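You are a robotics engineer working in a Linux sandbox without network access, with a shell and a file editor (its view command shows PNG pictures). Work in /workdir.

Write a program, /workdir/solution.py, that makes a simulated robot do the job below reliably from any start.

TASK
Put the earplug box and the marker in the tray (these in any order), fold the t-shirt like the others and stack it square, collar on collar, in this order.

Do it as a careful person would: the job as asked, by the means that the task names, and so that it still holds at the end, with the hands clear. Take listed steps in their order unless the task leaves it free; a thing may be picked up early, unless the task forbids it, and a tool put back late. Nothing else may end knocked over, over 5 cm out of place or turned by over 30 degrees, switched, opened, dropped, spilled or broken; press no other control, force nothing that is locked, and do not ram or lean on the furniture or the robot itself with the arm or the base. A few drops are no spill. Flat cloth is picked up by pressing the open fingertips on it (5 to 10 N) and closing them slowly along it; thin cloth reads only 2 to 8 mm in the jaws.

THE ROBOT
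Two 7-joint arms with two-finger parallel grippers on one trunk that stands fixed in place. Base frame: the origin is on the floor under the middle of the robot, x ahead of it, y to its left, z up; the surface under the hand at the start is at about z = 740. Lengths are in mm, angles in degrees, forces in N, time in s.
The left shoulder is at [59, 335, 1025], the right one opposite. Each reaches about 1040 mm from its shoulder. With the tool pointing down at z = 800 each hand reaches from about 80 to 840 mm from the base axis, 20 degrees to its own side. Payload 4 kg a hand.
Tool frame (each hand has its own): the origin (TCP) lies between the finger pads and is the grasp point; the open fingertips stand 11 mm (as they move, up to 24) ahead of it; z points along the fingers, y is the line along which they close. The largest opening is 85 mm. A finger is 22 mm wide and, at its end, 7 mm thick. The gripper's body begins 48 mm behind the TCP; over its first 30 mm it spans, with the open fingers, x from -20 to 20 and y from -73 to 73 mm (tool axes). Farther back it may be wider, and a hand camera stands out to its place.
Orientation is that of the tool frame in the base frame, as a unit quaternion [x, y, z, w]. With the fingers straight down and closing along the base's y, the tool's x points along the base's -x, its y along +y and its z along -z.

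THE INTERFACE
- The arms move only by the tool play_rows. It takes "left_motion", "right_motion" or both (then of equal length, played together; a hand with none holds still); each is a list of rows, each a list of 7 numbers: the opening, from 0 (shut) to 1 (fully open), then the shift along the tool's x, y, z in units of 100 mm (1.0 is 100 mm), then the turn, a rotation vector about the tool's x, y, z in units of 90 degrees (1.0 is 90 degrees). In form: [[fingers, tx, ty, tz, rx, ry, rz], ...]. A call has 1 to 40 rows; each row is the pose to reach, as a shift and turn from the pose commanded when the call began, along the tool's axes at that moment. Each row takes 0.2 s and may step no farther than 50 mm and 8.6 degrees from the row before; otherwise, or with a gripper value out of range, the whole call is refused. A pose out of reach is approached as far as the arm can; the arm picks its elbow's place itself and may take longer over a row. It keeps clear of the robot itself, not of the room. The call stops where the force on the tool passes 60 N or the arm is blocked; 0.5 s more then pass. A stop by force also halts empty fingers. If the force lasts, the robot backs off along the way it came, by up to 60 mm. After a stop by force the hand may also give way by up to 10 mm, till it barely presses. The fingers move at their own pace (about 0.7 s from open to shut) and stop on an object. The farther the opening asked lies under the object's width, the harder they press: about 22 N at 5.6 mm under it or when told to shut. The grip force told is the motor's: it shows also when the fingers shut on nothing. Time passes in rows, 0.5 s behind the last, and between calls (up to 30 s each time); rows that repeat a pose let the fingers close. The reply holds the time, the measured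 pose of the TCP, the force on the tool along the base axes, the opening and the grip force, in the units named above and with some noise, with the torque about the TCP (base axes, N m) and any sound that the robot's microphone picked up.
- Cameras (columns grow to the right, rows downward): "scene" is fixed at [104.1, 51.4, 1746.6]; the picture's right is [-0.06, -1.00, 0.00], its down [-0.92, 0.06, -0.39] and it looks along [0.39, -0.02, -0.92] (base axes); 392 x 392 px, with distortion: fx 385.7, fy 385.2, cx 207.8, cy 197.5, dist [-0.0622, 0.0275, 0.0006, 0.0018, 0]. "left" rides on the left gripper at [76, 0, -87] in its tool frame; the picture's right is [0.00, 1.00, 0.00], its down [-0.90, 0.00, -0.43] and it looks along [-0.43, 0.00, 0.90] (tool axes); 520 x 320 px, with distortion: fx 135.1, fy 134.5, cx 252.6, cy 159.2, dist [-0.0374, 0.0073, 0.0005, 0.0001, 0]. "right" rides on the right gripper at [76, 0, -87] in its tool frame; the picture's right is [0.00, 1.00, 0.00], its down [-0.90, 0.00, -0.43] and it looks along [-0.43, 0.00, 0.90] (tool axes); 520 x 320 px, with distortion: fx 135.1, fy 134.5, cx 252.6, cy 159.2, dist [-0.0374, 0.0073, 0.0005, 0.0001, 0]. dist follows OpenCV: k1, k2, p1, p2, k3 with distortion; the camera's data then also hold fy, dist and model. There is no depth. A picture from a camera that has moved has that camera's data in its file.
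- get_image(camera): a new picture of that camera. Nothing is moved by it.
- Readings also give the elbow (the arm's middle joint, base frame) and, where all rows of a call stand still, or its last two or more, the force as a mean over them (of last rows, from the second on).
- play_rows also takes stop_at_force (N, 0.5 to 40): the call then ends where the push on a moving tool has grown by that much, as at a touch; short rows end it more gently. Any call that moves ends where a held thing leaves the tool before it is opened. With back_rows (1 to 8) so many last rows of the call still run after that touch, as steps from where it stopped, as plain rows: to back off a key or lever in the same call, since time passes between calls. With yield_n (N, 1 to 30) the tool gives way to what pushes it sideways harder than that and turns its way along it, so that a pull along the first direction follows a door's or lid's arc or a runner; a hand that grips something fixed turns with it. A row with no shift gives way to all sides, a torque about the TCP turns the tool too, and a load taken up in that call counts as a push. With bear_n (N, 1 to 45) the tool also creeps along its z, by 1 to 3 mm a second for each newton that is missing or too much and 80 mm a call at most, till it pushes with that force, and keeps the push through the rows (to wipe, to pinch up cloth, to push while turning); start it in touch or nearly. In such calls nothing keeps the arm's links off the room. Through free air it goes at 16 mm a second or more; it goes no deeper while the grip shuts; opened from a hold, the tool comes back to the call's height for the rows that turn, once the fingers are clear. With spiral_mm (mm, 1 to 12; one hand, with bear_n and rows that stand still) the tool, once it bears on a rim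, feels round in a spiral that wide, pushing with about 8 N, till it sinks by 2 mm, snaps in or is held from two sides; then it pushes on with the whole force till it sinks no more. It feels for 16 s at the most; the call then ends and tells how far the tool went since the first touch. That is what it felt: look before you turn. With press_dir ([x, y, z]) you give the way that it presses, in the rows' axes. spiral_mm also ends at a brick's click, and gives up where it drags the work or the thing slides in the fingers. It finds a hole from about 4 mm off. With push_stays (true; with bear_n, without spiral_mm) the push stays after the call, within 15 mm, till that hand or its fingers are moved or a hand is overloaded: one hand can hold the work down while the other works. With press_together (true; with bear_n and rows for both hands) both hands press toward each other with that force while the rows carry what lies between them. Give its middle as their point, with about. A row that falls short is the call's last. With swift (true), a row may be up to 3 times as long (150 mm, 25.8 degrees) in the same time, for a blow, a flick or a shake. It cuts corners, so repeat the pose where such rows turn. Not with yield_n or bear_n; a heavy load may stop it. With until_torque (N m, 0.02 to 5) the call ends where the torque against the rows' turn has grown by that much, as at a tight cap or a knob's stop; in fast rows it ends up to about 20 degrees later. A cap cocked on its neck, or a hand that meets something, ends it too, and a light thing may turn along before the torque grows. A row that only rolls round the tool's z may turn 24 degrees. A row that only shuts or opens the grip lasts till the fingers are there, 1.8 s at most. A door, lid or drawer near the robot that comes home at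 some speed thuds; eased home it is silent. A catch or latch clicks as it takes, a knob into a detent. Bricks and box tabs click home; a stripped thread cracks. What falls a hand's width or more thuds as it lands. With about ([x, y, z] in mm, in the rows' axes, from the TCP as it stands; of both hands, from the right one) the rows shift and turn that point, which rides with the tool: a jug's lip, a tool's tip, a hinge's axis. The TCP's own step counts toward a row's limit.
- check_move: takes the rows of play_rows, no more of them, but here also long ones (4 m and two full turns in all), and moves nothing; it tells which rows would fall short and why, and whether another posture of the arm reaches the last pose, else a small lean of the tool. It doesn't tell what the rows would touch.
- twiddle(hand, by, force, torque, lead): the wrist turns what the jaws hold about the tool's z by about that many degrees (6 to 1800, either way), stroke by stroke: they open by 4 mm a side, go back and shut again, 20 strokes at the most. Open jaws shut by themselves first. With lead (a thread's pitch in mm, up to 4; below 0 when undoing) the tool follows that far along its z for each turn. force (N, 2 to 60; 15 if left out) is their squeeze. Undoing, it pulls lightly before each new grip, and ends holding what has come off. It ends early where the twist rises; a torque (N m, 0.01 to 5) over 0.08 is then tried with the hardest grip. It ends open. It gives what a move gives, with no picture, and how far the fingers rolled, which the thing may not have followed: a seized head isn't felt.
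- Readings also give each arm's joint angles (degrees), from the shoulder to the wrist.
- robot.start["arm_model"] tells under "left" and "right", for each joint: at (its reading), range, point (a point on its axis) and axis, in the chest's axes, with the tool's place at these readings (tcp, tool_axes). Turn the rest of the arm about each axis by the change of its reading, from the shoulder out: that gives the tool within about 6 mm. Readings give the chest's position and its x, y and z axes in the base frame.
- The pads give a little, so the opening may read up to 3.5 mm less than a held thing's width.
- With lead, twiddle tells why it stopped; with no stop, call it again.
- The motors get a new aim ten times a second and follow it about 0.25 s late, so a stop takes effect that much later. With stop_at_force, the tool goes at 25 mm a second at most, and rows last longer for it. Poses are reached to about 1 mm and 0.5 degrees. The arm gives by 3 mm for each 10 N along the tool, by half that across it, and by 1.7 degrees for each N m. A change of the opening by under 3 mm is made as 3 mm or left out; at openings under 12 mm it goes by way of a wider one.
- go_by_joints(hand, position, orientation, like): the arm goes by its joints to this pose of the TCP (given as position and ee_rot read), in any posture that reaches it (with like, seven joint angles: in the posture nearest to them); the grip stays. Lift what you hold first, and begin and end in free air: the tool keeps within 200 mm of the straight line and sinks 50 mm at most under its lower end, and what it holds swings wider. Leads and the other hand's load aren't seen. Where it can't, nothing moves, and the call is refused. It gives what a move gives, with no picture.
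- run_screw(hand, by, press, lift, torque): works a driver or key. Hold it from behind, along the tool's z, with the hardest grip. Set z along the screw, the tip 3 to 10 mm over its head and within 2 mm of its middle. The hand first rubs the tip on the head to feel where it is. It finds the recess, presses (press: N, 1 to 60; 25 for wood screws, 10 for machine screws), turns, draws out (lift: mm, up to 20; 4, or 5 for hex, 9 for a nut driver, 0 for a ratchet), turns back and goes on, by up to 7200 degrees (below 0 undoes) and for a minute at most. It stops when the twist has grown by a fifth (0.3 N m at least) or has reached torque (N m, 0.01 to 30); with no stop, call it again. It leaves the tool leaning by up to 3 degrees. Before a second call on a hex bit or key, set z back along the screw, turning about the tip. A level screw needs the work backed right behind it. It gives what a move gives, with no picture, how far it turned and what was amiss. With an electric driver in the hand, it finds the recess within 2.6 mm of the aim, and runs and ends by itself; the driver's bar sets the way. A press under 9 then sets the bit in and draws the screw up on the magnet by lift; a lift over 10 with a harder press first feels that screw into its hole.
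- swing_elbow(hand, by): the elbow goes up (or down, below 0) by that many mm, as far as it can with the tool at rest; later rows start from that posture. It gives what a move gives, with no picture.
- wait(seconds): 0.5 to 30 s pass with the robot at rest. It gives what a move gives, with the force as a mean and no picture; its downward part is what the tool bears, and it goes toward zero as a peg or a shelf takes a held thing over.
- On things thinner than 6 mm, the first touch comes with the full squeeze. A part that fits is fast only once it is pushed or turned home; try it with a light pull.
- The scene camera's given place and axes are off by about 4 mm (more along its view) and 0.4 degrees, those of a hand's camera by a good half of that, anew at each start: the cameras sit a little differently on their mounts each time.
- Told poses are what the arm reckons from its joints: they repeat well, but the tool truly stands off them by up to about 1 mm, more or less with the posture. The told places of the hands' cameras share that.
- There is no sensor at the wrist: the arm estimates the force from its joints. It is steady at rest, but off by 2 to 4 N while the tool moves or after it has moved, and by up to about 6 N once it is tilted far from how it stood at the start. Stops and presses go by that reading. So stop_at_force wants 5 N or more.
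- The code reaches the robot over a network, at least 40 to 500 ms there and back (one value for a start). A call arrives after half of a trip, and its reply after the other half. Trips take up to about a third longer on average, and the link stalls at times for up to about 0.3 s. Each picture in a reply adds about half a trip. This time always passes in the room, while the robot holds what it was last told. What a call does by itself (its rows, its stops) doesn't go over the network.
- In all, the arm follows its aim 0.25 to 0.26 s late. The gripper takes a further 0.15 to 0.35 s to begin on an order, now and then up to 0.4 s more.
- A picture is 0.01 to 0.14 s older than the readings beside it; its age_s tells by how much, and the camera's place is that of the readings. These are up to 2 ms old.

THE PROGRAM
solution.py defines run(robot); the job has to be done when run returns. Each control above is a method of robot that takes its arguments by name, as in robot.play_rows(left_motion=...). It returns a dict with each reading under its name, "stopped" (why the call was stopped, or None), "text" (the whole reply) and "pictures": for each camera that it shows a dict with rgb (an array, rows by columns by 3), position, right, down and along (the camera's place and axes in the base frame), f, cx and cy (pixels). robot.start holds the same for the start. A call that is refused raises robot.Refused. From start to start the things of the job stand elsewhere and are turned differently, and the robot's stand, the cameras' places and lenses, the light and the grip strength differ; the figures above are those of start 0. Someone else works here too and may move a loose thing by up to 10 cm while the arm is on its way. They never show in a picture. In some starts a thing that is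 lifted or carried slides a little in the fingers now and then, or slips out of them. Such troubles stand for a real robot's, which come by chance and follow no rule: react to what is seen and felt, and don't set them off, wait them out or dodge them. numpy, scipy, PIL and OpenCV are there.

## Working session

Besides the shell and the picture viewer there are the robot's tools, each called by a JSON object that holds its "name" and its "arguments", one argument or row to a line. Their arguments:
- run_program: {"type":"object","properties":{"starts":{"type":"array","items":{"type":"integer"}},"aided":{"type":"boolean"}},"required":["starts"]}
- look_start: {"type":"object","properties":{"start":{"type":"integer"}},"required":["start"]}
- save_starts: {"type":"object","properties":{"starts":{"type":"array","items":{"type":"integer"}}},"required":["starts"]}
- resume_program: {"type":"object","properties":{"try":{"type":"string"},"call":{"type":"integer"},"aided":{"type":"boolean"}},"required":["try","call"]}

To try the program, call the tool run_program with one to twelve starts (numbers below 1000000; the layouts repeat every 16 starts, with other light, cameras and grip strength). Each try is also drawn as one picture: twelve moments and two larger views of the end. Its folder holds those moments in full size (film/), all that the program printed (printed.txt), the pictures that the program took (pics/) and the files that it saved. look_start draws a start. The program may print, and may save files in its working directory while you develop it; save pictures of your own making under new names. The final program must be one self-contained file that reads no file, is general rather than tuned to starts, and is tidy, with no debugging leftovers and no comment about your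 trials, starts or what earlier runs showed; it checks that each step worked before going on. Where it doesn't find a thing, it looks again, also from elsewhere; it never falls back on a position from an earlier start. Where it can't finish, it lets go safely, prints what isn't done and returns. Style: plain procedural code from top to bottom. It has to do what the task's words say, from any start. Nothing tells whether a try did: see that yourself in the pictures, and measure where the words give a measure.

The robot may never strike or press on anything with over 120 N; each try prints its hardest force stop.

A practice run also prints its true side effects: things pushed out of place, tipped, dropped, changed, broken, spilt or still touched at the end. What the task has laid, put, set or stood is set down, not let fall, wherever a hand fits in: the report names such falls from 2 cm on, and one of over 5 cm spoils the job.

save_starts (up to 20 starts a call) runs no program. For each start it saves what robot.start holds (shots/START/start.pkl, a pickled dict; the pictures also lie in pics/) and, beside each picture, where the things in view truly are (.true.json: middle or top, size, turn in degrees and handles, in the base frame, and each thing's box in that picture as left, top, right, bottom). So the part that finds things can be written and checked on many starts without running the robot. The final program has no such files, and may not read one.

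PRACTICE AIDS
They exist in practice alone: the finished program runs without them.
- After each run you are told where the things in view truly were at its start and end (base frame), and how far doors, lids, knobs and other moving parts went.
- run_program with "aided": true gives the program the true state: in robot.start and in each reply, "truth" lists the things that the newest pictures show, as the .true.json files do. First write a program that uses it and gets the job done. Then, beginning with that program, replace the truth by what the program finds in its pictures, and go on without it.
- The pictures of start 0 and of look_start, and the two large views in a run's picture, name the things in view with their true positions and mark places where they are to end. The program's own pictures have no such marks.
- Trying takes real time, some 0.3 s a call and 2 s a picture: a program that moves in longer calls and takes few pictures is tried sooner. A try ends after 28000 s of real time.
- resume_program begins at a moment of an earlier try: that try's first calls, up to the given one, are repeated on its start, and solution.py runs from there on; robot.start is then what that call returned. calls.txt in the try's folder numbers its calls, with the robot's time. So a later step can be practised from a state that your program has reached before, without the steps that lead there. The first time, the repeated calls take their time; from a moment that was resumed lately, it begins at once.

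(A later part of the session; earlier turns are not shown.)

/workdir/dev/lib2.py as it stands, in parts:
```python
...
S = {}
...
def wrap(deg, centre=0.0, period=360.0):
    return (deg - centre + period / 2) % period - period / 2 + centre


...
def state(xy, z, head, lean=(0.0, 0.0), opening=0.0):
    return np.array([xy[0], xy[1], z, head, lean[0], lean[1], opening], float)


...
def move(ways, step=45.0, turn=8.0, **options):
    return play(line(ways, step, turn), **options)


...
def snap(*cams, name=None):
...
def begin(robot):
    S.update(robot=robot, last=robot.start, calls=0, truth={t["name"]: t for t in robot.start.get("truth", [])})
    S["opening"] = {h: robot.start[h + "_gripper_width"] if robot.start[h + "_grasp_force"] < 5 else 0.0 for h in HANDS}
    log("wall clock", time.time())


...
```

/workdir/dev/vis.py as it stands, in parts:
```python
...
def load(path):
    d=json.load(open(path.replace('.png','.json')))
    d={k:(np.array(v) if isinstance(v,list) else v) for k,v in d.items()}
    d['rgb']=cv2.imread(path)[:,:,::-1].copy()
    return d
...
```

View /tmp/s.png

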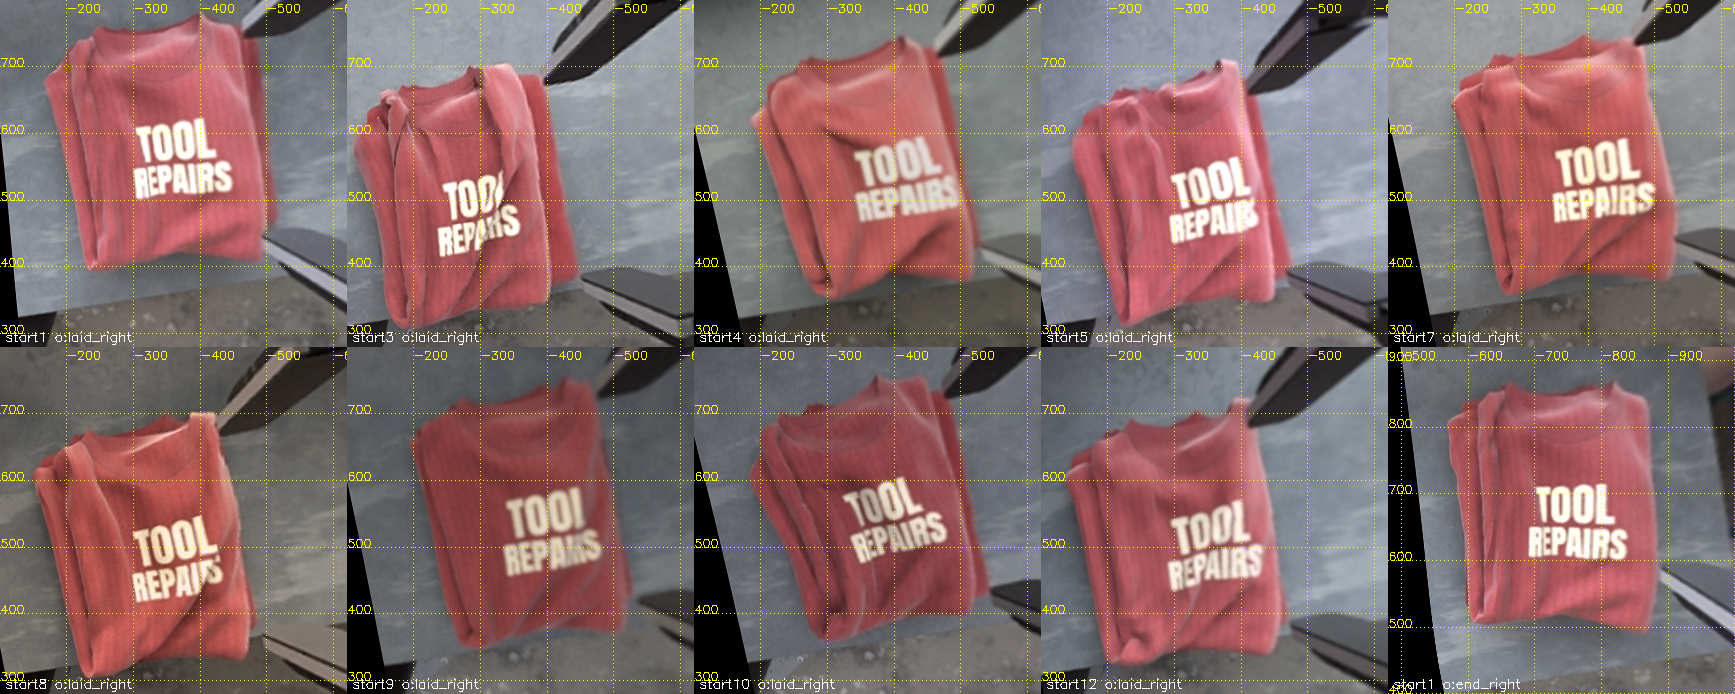

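```bash
cd /workdir; ls runs/009_start9 runs/009_start9/film | head -50 | tr '\n' ' '; python3 dev/show.py 009_start9 3 pinchp_left pinchp_right hang_left hang_right beside_left heldp_left heldp_right laid_right end_right; tail -32 runs/009_start9/log.txt | cut -c1-200
```

```text
runs/009_start9: beside_left.json beside_left.png beside_right.json beside_right.png calls.txt end_right.json end_right.png f1_right.json f1_right.png f2_right.json f2_right.png f3_right.json f3_right.png film film.png hang_left.json hang_left.png hang_right.json hang_right.png heldp_left.json heldp_left.png heldp_right.json heldp_right.png laid_right.json laid_right.png log.txt near_right.json near_right.png pics pile_right.json pile_right.png pinchp_left.json pinchp_left.png pinchp_right.json pinchp_right.png printed.txt pulled_right.json pulled_right.png solution.py  runs/009_start9/film: 00_0s.png 01_15s.png 02_33s.png 03_45s.png 04_61s.png 05_78s.png 06_91s.png 07_115s.png #45 t=131.1 real 5 n=15  | r [607, -706, 954, 0, 0, 0] e[-1, 1, 4] F[1, 0, -3] w85.1
#46 t=136.9 real 5 n=23  | r [628, -898, 736, -81, 5, -15] e[0, 1, -2] F[1, -1, -2] w85.1
#47 t=142.8 real 9 n=25  | r [591, -519, 737, -81, 0, 0] e[-1, -1, 2] F[2, -4, 0] w85.1
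#48 t=145.4 real 3 n=5  | r [596, -542, 879, -81, 0, 0] e[0, 0, -1] F[1, 1, 0] w85.1
#49 t=148.5 real 3 n=11  | r [592, -463, 950, 0, 0, 0] e[-1, 0, 0] F[1, -1, -1] w85.1
#50 t=152.3 real 4 n=15  | r [554, -347, 1001, 99, 0, 0] e[0, 0, 1] F[1, 1, -1] w85.1
#51   near [[382, 79], [418, -203], [738, -163], [703, 115]] top 782.0 open 0.3 neck [734.0, -26.0, 742.0]
near {'folded red t-shirt': ([565.0, -365.0, 769.0], -78.0), 'lower': ([572.0, -367.0, 750.0], -81.0)}
wanted [ 577.10579596 -363.72890944] 9.026549219034607
#52 t=156.3 real 4 n=12  | l [431, -68, 830, 7, -1, 7] e[-1, -1, 0] F[0, 0, 0] w42.8 | r [682, -155, 879, 7, -1, 7] e[0, 1, -1] F[1, -1, -1] w42.8
#53 t=158.9 real 20 n=4  | l [446, -185, 754, 7, -1, 7] e[0, 1, 1] F[0, -1, 0] w42.8 | r [682, -158, 755, 7, -1, 7] e[1, -1, 2] F[2, 0, -3] w42.8
#54 t=161.9 real 71 n=11  | l [445, -165, 748, 7, -1, 7] e[1, -1, -6] F[0, -3, 7] w6.5 | r [682, -136, 749, 7, 0, 7] e[2, 1, -7] F[0, -4, 8] w7.6
#56   pinchp [[382, 79], [408, -177], [736, -146], [703, 115]] top 782.0 open 0.28 neck [735.0, -25.0, 742.0]
#57 t=166.4 real 87 n=12  | l [436, -124, 1037, 7, 26, -64] e[0, 1, -5] F[0, -3, 2] w5.2 | r [676, -93, 1035, 7, 13, 6] e[-1, 2, -7] F[-1, -2, -3] w7.2
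#59   hang [[406, -94], [406, -148], [762, -106], [688, -36]] top 1061.0 open 0.08 neck [739.0, -96.0, 907.0]
#60 t=171.9 real 96 n=17  | l [451, -572, 1002, 12, 29, -72] e[1, 0, 1] F[1, -2, 4] w5.2 | r [690, -521, 1003, 12, 24, -7] e[1, 0, 2] F[0, 0, 0] w7.2
#62   beside [[399, -490], [421, -597], [775, -525], [670, -335]] top 1031.0 open 0.19 neck [752.0, -504.0, 880.0]
#63 t=176.5 real 81 n=13  | l [391, -293, 800, 12, 11, -28] e[0, -1, 1] F[1, -1, 3] w4.9 | r [630, -242, 799, 12, 5, 1] e[1, -1, 0] F[0, 0, -1] w7.2
#65   heldp [[357, -296], [389, -490], [737, -446], [661, -220]] top 825.0 open 0.24 neck [715.0, -351.0, 781.0]
#66 t=179.2 real 34 n=1  | l [390, -291, 797, 12, 11, -28] e[-1, 0, -2] F[-2, -1, 2] w27.5 | r [630, -240, 798, 12, 5, 1] e[1, 0, -1] F[1, 1, -2] w28.4
#67 t=182.2 real 21 n=7  | l [379, -233, 899, 12, 11, -28] e[0, 0, 0] F[-1, -1, 2] w27.5 | r [616, -182, 898, 12, 5, 1] e[0, 0, -1] F[0, 1, 0] w28.4
#68 t=185.9 real 4 n=13  | l [401, 280, 931, -20, 0, 0] e[1, 0, 1] F[-1, -1, 1] w85.1
#69 t=189.4 real 4 n=13  | r [540, -349, 1001, 102, 0, 0] e[-1, 0, 1] F[1, -2, -1] w85.1
#70   laid [[367, -270], [389, -491], [736, -445], [653, -193]] top 824.0 open 0.27 neck [715.0, -349.0, 781.0]
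laid {'folded red t-shirt': ([565.0, -365.0, 769.0], -78.0), 'lower': ([572.0, -367.0, 750.0], -81.0)}
#71 t=193.2 real 4 n=11  | r [534, -184, 736, 102, 2, -12] e[-1, -1, -1] F[2, 0, 0] w85.1
#72 t=199.0 real 56 n=25  | r [593, -554, 738, 99, 2, -12] e[0, 0, 0] F[2, -1, 0] w85.1
#73 t=200.9 real 8 n=5  | r [588, -528, 880, 99, 2, -12] e[-1, 0, 0] F[1, -1, -1] w85.1
#74 t=203.1 real 2 n=6  | r [586, -690, 1001, 99, 0, 0] e[1, 0, 1] F[1, 0, -1] w85.1
#75   end [[411, -607], [421, -829], [771, -801], [700, -545]] top 824.0 open 0.26 neck [755.0, -704.0, 781.0]
end {'folded red t-shirt': ([607.0, -701.0, 769.0], -81.0), 'lower': ([614.0, -702.0, 750.0], -84.0)}
wanted [ 608. -707.] 9.0 wall clock 1798258490.2656882
```

View /tmp/s.png

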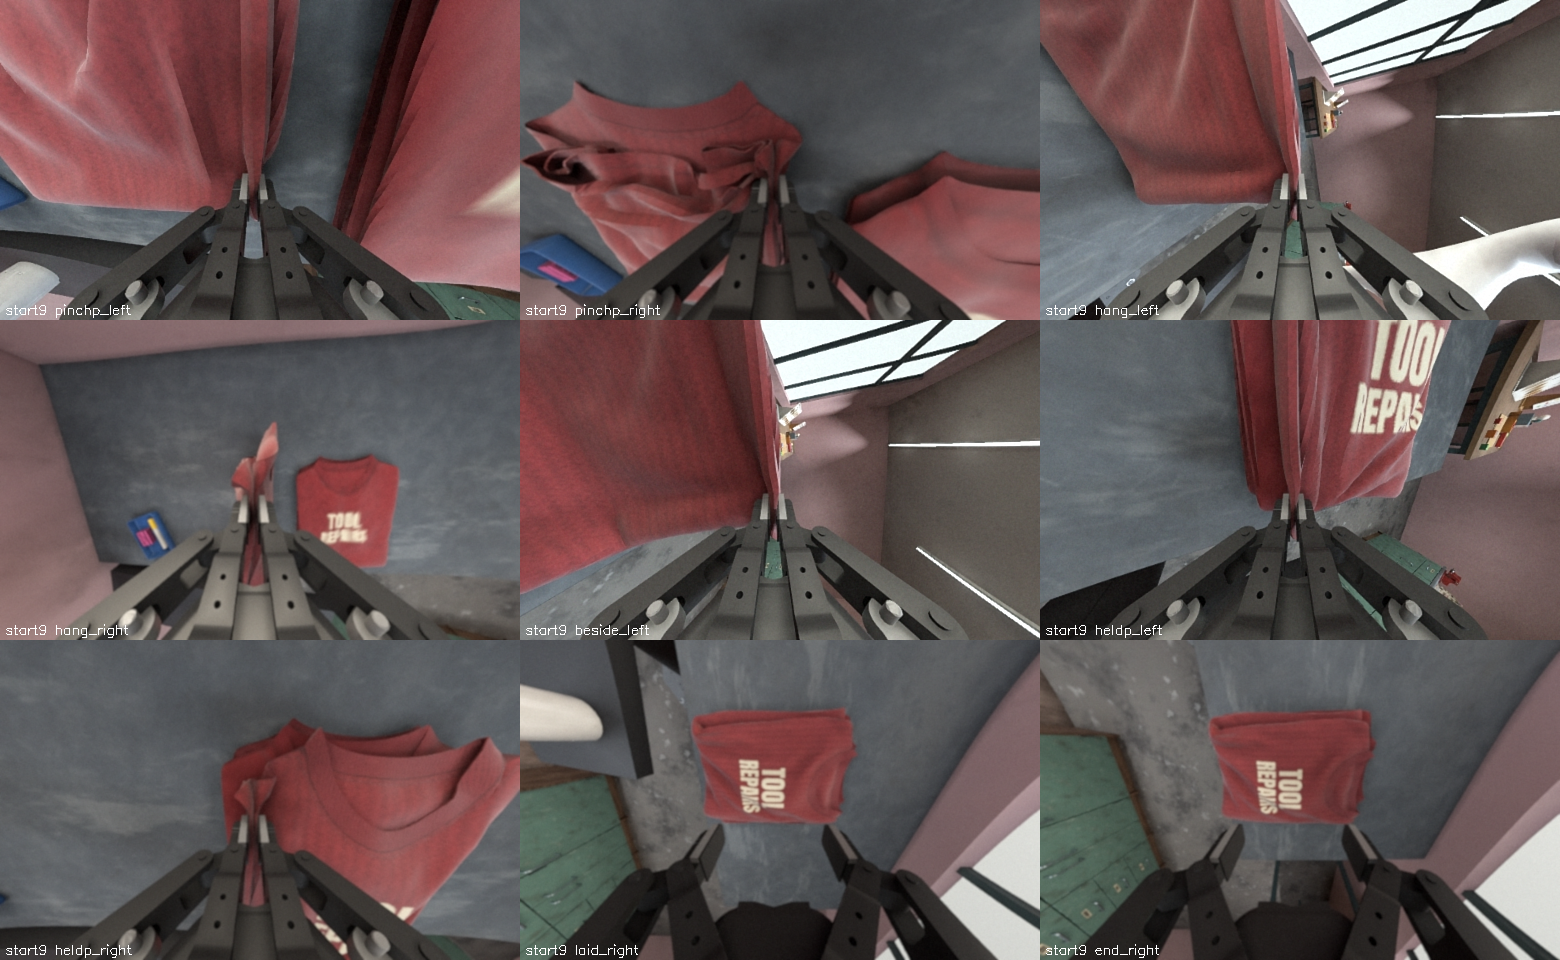

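View /workdir/runs/009_start9/film.png

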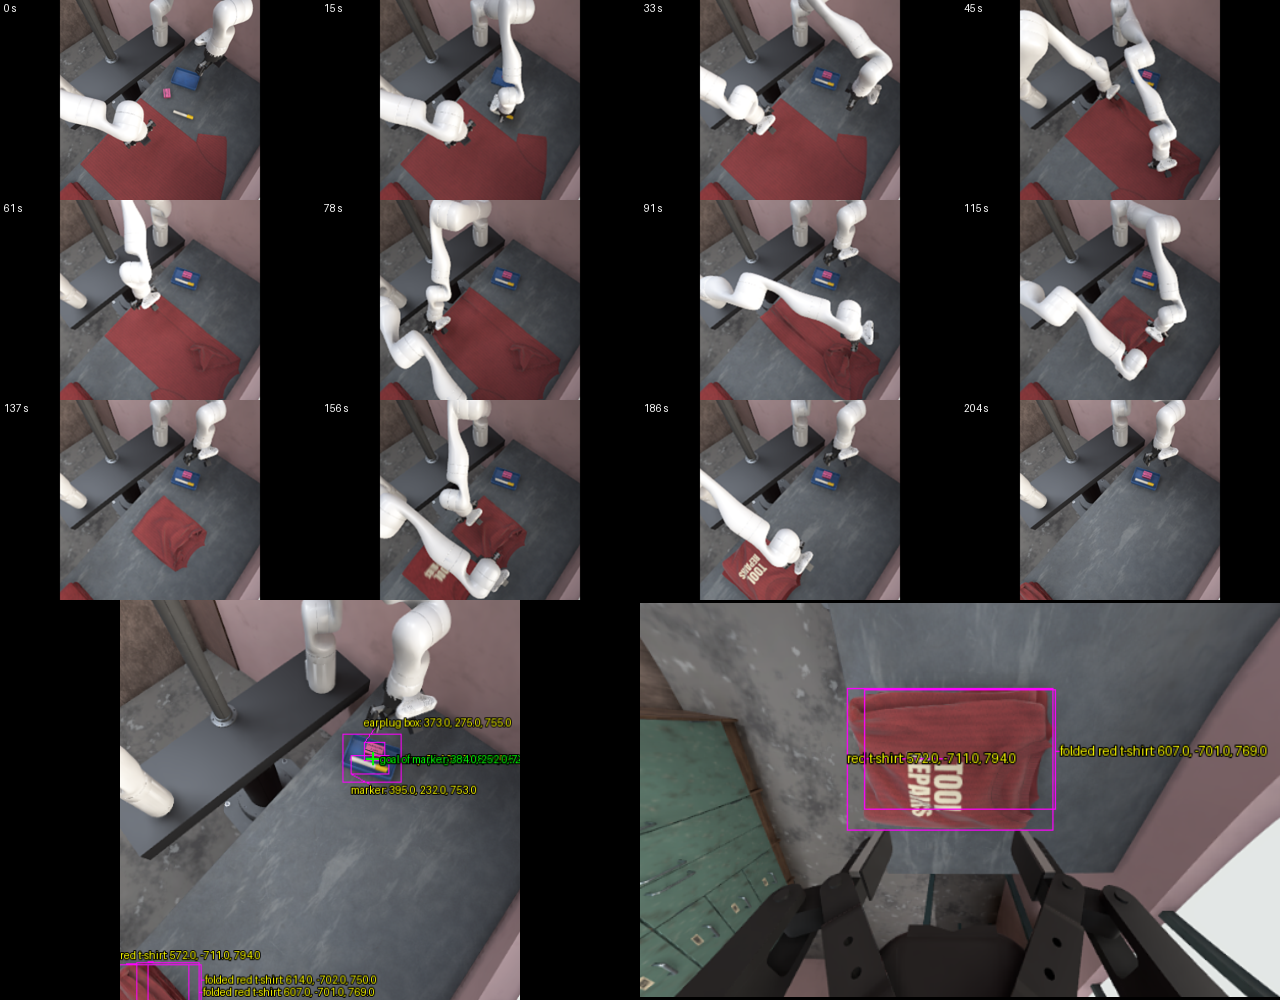

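```bash
cd /workdir; for r in runs/005_* runs/006_*; do echo -n "$r: "; grep -o "'top_z': [0-9]*" $r/log.txt | cut -c10- | tr '\n' ' '; echo; done; for r in runs/007_* runs/009_*; do echo -n "$r: "; grep -E ' top ' $r/log.txt | sed -E 's/^#[0-9]+ +([a-z0-9]+) .* top ([0-9]+).*/\1 \2/' | grep -E 'f1|f2|f3|f4|laid|end' | tr '\n' ' '; echo; done; head -2 runs/005_start4/log.txt; ls runs/005_start4; python3 dev/show.py 009_start9 4 box=620,1020,-220,200,1.0 z=750 $(for s in 1 4 7 9; do echo run=009_start$s o:f1_right; done) $(for s in 1 4 7 9; do echo run=009_start$s o:f2_right; done) box=380,780,-240,180,1.0 $(for s in 1 4 7 9; do echo run=009_start$s o:f3_right; done)
```

```text
runs/005_start1: 746 746 777 771 771 
runs/005_start10: 746 746 774 774 774 
runs/005_start3: 746 746 777 777 777 
runs/005_start4: 746 746 777 761 761 
runs/005_start5: 746 746 778 778 778 
runs/005_start7: 746 746 775 774 774 
runs/005_start8: 746 746 791 784 784 
runs/005_start9: 746 746 778 778 778 
runs/006_start1: 746 782 781 782 785 786 1046 792 785 785 1115 857 856 
runs/006_start10: 746 779 771 783 777 777 1046 789 784 785 1019 812 812 812 812 
runs/006_start3: 746 781 774 782 781 781 1044 801 794 794 794 794 794 
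runs/006_start4: 746 777 761 783 779 779 1051 792 779 779 779 779 779 
runs/006_start5: 746 781 772 774 776 775 1040 795 795 795 795 795 795 
runs/006_start7: 746 778 777 783 780 780 1052 791 788 789 1081 871 869 
runs/006_start8: 746 779 777 783 776 776 1054 793 782 783 1021 814 814 814 814 
runs/006_start9: 746 776 773 780 780 776 853 974 816 816 816 808 929 841 841 
runs/007_start1: f1 769 f2 774 f3 779 f4 790 endmid 833 endheld 836 end 835 
runs/007_start10: f1 760 f2 782 f3 787 f4 801 end 801 
runs/007_start11: f1 774 f2 786 f3 777 f4 777 endmid 829 endheld 842 end 823 
runs/007_start12: f1 772 f2 784 f3 782 f4 787 endmid 825 endheld 844 end 843 
runs/007_start3: f1 777 f2 786 f3 794 endmid 837 endheld 838 end 831 
runs/007_start4: f1 760 f2 773 f3 780 endmid 865 endheld 843 end 844 
runs/007_start5: f1 775 f2 781 f3 782 f4 790 endmid 840 endheld 838 end 838 
runs/007_start7: f1 775 f2 784 f3 786 endmid 822 endheld 863 end 856 
runs/007_start8: f1 777 f2 778 f3 784 f4 791 endmid 817 endheld 824 end 830 
runs/007_start9: f1 770 f2 782 f3 786 endmid 847 endheld 831 end 830 
runs/009_start1: f1 776 f2 776 f3 791 laid 826 end 826 
runs/009_start10: f1 769 f2 776 f3 785 laid 829 end 828 
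runs/009_start12: f1 769 f2 775 f3 794 laid 833 end 833 
runs/009_start3: f1 770 f2 779 f3 783 laid 844 end 844 
runs/009_start4: f1 761 f2 772 f3 784 laid 833 end 833 
runs/009_start5: f1 773 f2 765 f3 781 laid 831 end 831 
runs/009_start7: f1 772 f2 784 f3 791 laid 836 end 836 
runs/009_start8: f1 781 f2 782 f3 783 laid 833 end 833 
runs/009_start9: f1 781 f2 782 f3 782 laid 824 end 824 
wall clock 1798251781.1669002
{'inset': 28, 'out': 5, 'cuff': 45, 'hem_u': 18, 'zr': 12, 'back': 0, 'open': 24, 'stroke': 40, 'rise': 0, 'out2': 4}
calls.txt
f1_right.json
f1_right.png
f1_scene.json
f1_scene.png
film
film.png
held1_left.json
held1_left.png
held1_right.json
held1_right.png
log.txt
pics
pile_right.json
pile_right.png
pre-1_left.json
pre-1_left.png
pre-1_right.json
pre-1_right.png
pre1_left.json
pre1_left.png
pre1_right.json
pre1_right.png
printed.txt
solution.py
```

View /tmp/s.png

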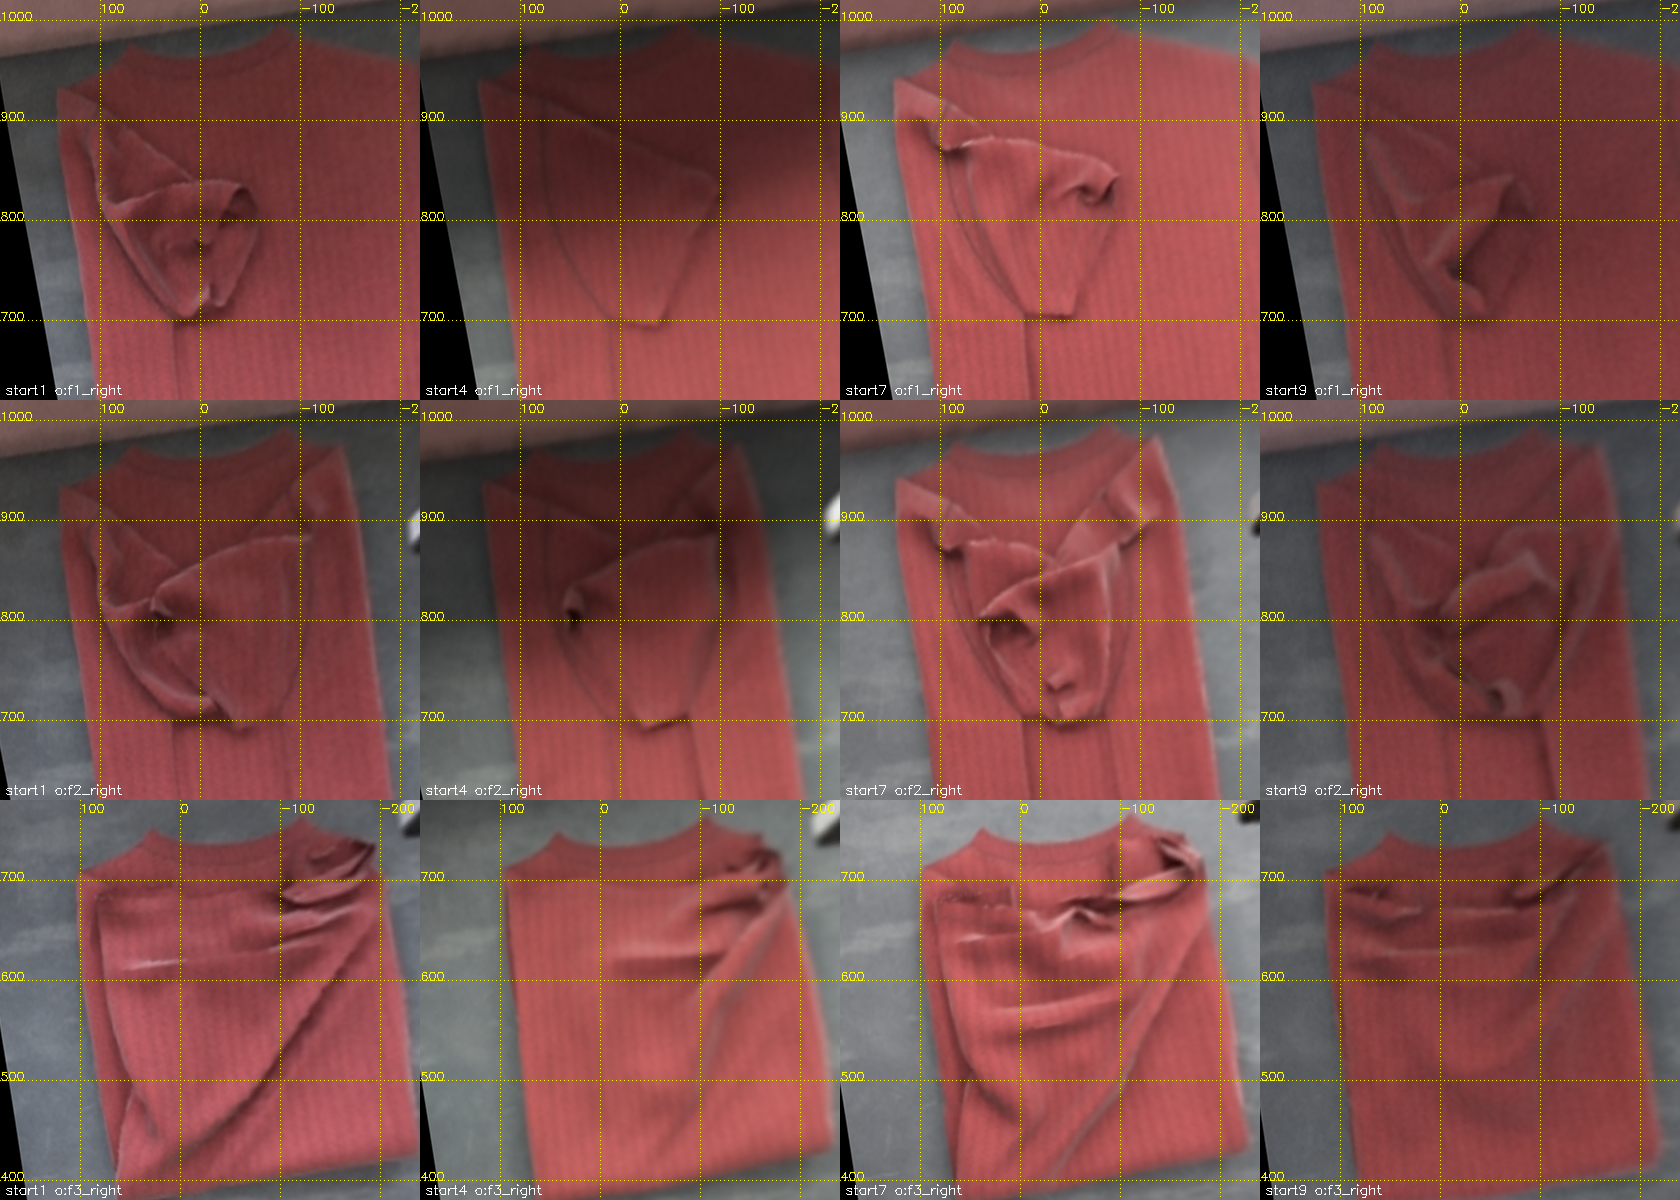

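```bash
cd /workdir; grep -B3 -A4 '!!' runs/009_start1/log.txt | cut -c1-330; cat shots/1/pics/000_left.json; cat shots/1/pics/000_left.true.json | cut -c1-1200; python3 - <<'E'
import cv2,numpy as np,glob
ims=[]
for i in range(16):
    im=cv2.imread(f'/workdir/shots/{i}/pics/000_left.png'); ims.append(cv2.resize(im,None,fx=.75,fy=.75,interpolation=cv2.INTER_AREA))
cv2.imwrite('/tmp/s.png',np.vstack([np.hstack(ims[r:r+4]) for r in range(0,16,4)]))
E
```

```text
#44   f3 [[389, 59], [433, -226], [746, -176], [711, 97]] top 791.0 open 0.3 neck [740.0, -51.0, 742.0]
#45 t=128.4 real 5 n=19  | r [706, -737, 946, 0, 13, -8] e[-3, 0, -4] F[2, 0, 0] w85.2
#46 t=135.5 real 11 n=27  | r [755, -1005, 808, -88, 17, -78] e[0, 1, 56] F[0, 0, 4] w85.2
     !! right hand out of reach, approached as far as the arm can: row 26 (row 26: joint 4 at its end (1 is at the shoulder); short by 11.0 mm and 0.0 degrees) [-22.9, 14.8, -37.8, 111.8, 10.7, 56.6, 0.3] [-28.4, 101.0, 57.4, 2.4, 29.7, 46.1, -107.4]
#47 t=137.5 real 4 n=34  | r [763, -1003, 794, -86, 20, -75] e[123, -479, 59] F[-9, 2, 22] w85.2
     !! right hand out of reach, approached as far as the arm can: row 2 (row 2: joint 4 at its end (1 is at the shoulder); short by 10.0 mm and 0.0 degrees) [-22.9, 14.8, -37.8, 111.8, 10.7, 56.6, 0.3] [-28.1, 100.7, 57.1, 4.5, 28.0, 42.2, -106.2]
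#48 t=142.2 real 11 n=15  | r [647, -535, 842, -83, 1, -3] e[3, 14, -38] F[1, 1, 1] w85.2
#49 t=145.5 real 4 n=11  | r [595, -478, 951, 0, 0, 0] e[0, -1, 1] F[3, 0, 0] w85.2
#50 t=149.4 real 5 n=15  | r [557, -361, 1000, 99, 0, 0] e[0, 0, 0] F[3, 0, 0] w85.2
#51   near [[389, 59], [433, -226], [746, -176], [711, 97]] top 791.0 open 0.3 neck [740.0, -51.0, 742.0]
{"position": [341.4, 191.9, 1164.7], "right": [0.0009, 1.0, -0.001], "down": [0.9026, -0.0004, 0.4306], "along": [0.4306, -0.0013, -0.9026], "f": 135.1, "cx": 252.6, "cy": 159.2, "fy": 134.5, "dist": [-0.0374, 0.0073, 0.0005, 0.0001, 0], "model": "radial", "age_s": 0.031}{"time_s": 0.0, "things": [{"name": "earplug box", "centre": [321.0, 70.0, 751.0], "size": [55.0, 40.0, 22.0], "yaw": -39.0, "tilt": 0, "foot_top_z": [740.0, 762.0], "box": [196, 72, 222, 101]}, {"name": "tray inside", "top": [381.0, 245.0, 744.0], "size": [100.0, 150.0], "yaw": -95.0}, {"name": "marker", "centre": [447.0, 79.0, 749.0], "size": [120.0, 18.0, 18.0], "yaw": 16.0, "tilt": 11, "foot_top_z": [738.0, 759.0], "box": [207, 112, 228, 151]}, {"name": "red t-shirt", "centre": [694.0, -223.0, 742.0], "corners": [[292.0, -35.0, 742.0], [370.0, -526.0, 742.0], [923.0, -563.0, 742.0], [806.0, 171.0, 742.0]], "top_z": 746.0, "own_corners": [[370.0, -526.0, 742.0], [292.0, -35.0, 742.0], [817.0, 163.0, 741.0], [930.0, -552.0, 741.0]], "lies_open": 1.0, "neck": [1003.0, -174.0, 742.0], "box": [16, 76, 250, 243]}, {"name": "tray", "centre": [381.0, 245.0, 755.0], "size": [110.0, 160.0, 30.0], "yaw": -95.0, "tilt": 0, "foot_top_z": [740.0, 770.0], "box": [251, 76, 298, 140]}]}
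```

View /tmp/s.png

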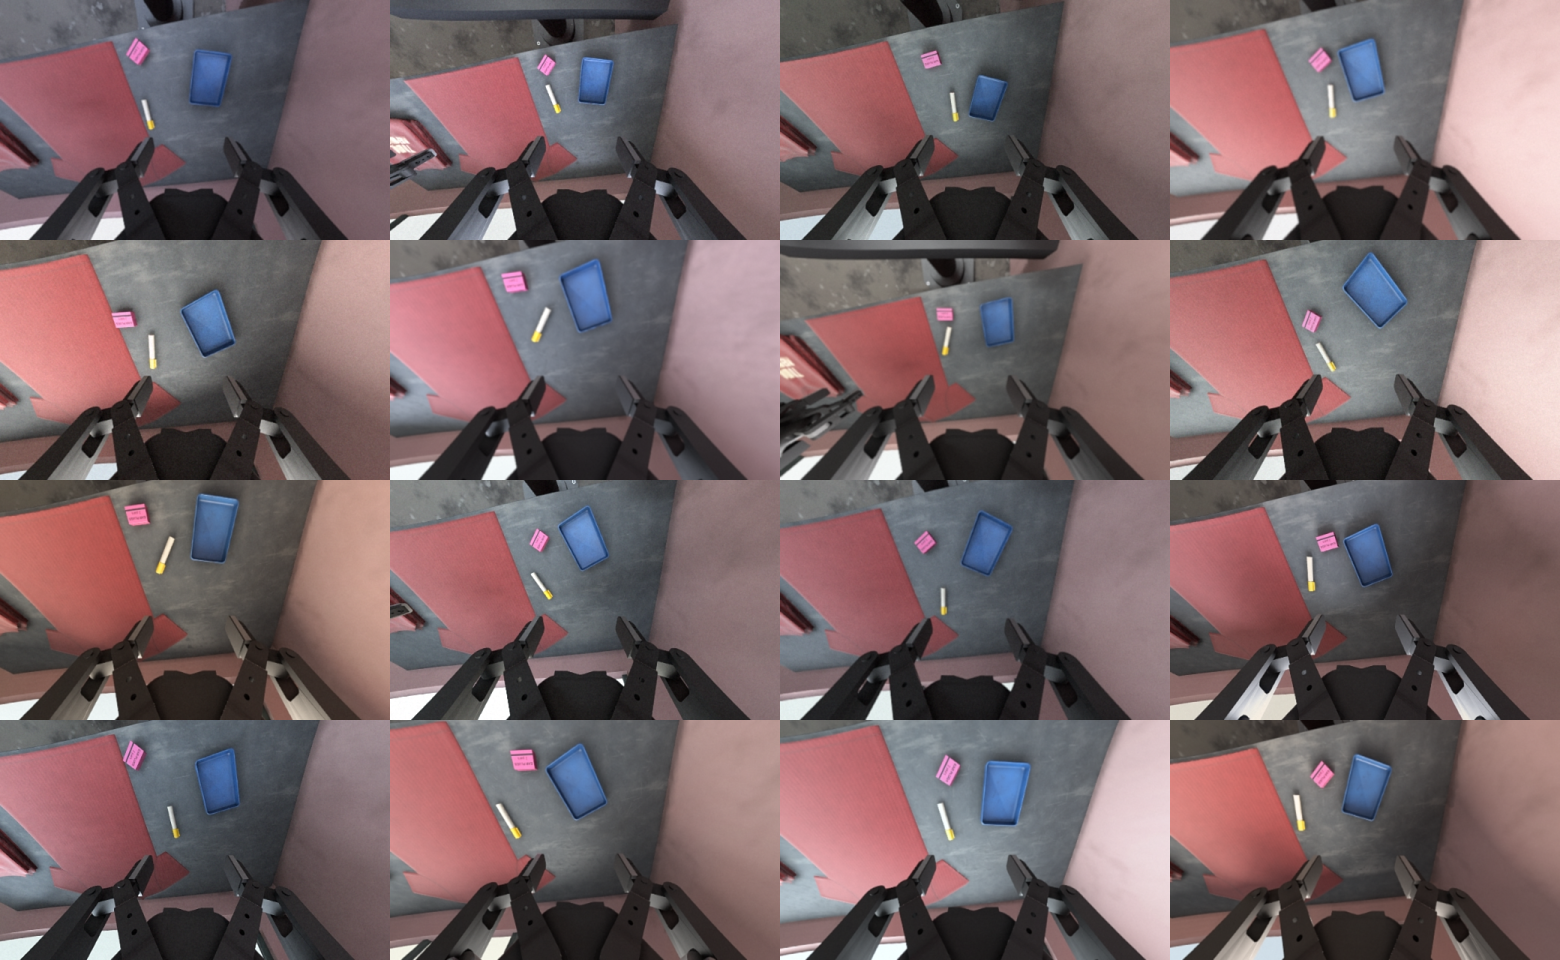

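{"name": "save_starts", "arguments": {
  "starts": [17,33,49,65,81,97,113,129,145,161,177]
}}

```text
shots/17: start.pkl, pics/000_scene.true.json, pics/000_right.true.json, pics/000_left.true.json
shots/33: start.pkl, pics/000_scene.true.json, pics/000_right.true.json, pics/000_left.true.json
shots/49: start.pkl, pics/000_scene.true.json, pics/000_right.true.json, pics/000_left.true.json
shots/65: start.pkl, pics/000_scene.true.json, pics/000_right.true.json, pics/000_left.true.json
shots/81: start.pkl, pics/000_scene.true.json, pics/000_right.true.json, pics/000_left.true.json
shots/97: start.pkl, pics/000_scene.true.json, pics/000_right.true.json, pics/000_left.true.json
shots/113: start.pkl, pics/000_scene.true.json, pics/000_right.true.json, pics/000_left.true.json
shots/129: start.pkl, pics/000_scene.true.json, pics/000_right.true.json, pics/000_left.true.json
shots/145: start.pkl, pics/000_scene.true.json, pics/000_right.true.json, pics/000_left.true.json
shots/161: start.pkl, pics/000_scene.true.json, pics/000_right.true.json, pics/000_left.true.json
shots/177: start.pkl, pics/000_scene.true.json, pics/000_right.true.json, pics/000_left.true.json
```

```bash
cd /workdir; python3 - <<'E'
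import pickle,numpy as np
for i in [1,17,33,49,65,81,97,113,129,145,161,177]:
    s=pickle.load(open(f'shots/{i}/start.pkl','rb'))
    print(i,s['left_position'],s['right_position'],round(s['pictures']['left']['f'],2),s['pictures']['scene']['position'])
print(s['pictures']['left'].keys(), type(s['pictures']['left']['position']))
P=np.array([pickle.load(open(f'shots/{i}/start.pkl','rb'))['right_position'] for i in range(16)]); print(P.min(0),P.max(0))
E
cat > dev/e7.py <<'E'

import json
def shot(c, name):
    snap(c, name=name)
    json.dump(S["truth"], open(name + "_truth.json", "w"))


def run(robot):
    begin(robot)
    move({"left": [state((480, 150), 1030, -180, (0, 0), 85)], "right": [state((560, -560), 1030, 99, (0, 0), 85)]})
    shot("left", "things"); shot("right", "pile")
    T = dict(S["truth"])
    for name, opening, grip_head in (("earplug box", 75, T["earplug box"]["yaw"] + 90), ("marker", 40, T["marker"]["yaw"]), ("tray", 40, T["tray"]["yaw"] + 90)):
        move({"left": [state(T[name]["centre"][:2], 830, wrap(grip_head, -120, 180), opening=opening)]})
        shot("left", name.split()[-1])
    move({"left": [state((400, 280), 930, -20, (0, 0), 85)], "right": [state((660, -400), 1100, 99, (0, 0), 85)]})
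    shot("right", "shirtr")
    move({"right": [state((610, -70), 1100, 99, (0, 0), 85)]})
    shot("right", "shirtl")
    move({"right": [state((314, -49), 830, 9, (0, 0), 37)], "left": [state((765, 143), 830, 41, (8, 6), 33)]})
    shot("right", "hem"); shot("left", "cuff")
E
cat dev/lib2.py dev/e7.py > solution.py
```

```text
1 [418.2, 191.4, 1077.8] [506.7, -197.3, 1005.5] 135.1 [ 175.4  174.6 1768.1]
17 [516.0, 170.9, 1022.5] [512.3, -181.9, 984.0] 135.1 [ 181.4  154.1 1772.6]
33 [497.4, 218.3, 1043.4] [416.7, -195.6, 1075.6] 135.1 [ 516.5   49.2 1790.3]
49 [518.1, 258.4, 989.9] [499.2, -215.3, 1019.7] 135.1 [ 261.8   13.3 1794.7]
65 [441.9, 127.6, 1064.5] [476.3, -261.7, 1076.7] 135.1 [  89.3  -90.6 1738.3]
81 [492.1, 230.4, 1041.6] [501.3, -210.3, 981.1] 135.1 [ 215.2   48.7 1787.6]
97 [486.6, 241.7, 1007.9] [511.1, -184.7, 1011.7] 135.1 [ 638.  -207.7 1725.9]
113 [516.7, 168.6, 975.1] [505.2, -282.2, 1006.1] 135.1 [ 443.6  -18.6 1784.2]
129 [506.5, 198.0, 1006.9] [487.6, -240.3, 1047.7] 135.1 [ 216.5  100.8 1782.5]
145 [510.2, 186.6, 984.0] [502.6, -208.8, 1047.0] 135.1 [ 134.1    7.2 2128.2]
161 [482.6, 250.1, 1021.8] [498.3, -216.6, 986.8] 135.1 [ 134.    59.7 1768.6]
177 [410.9, 206.6, 1079.2] [500.8, -210.4, 998.0] 135.1 [ 393.6 -314.9 1729.7]
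dict_keys(['position', 'right', 'down', 'along', 'f', 'cx', 'cy', 'fy', 'dist', 'model', 'age_s', 'rgb']) <class 'numpy.ndarray'>
[ 436.2 -303.6  974.5] [ 549.1 -134.4 1081.2]
```

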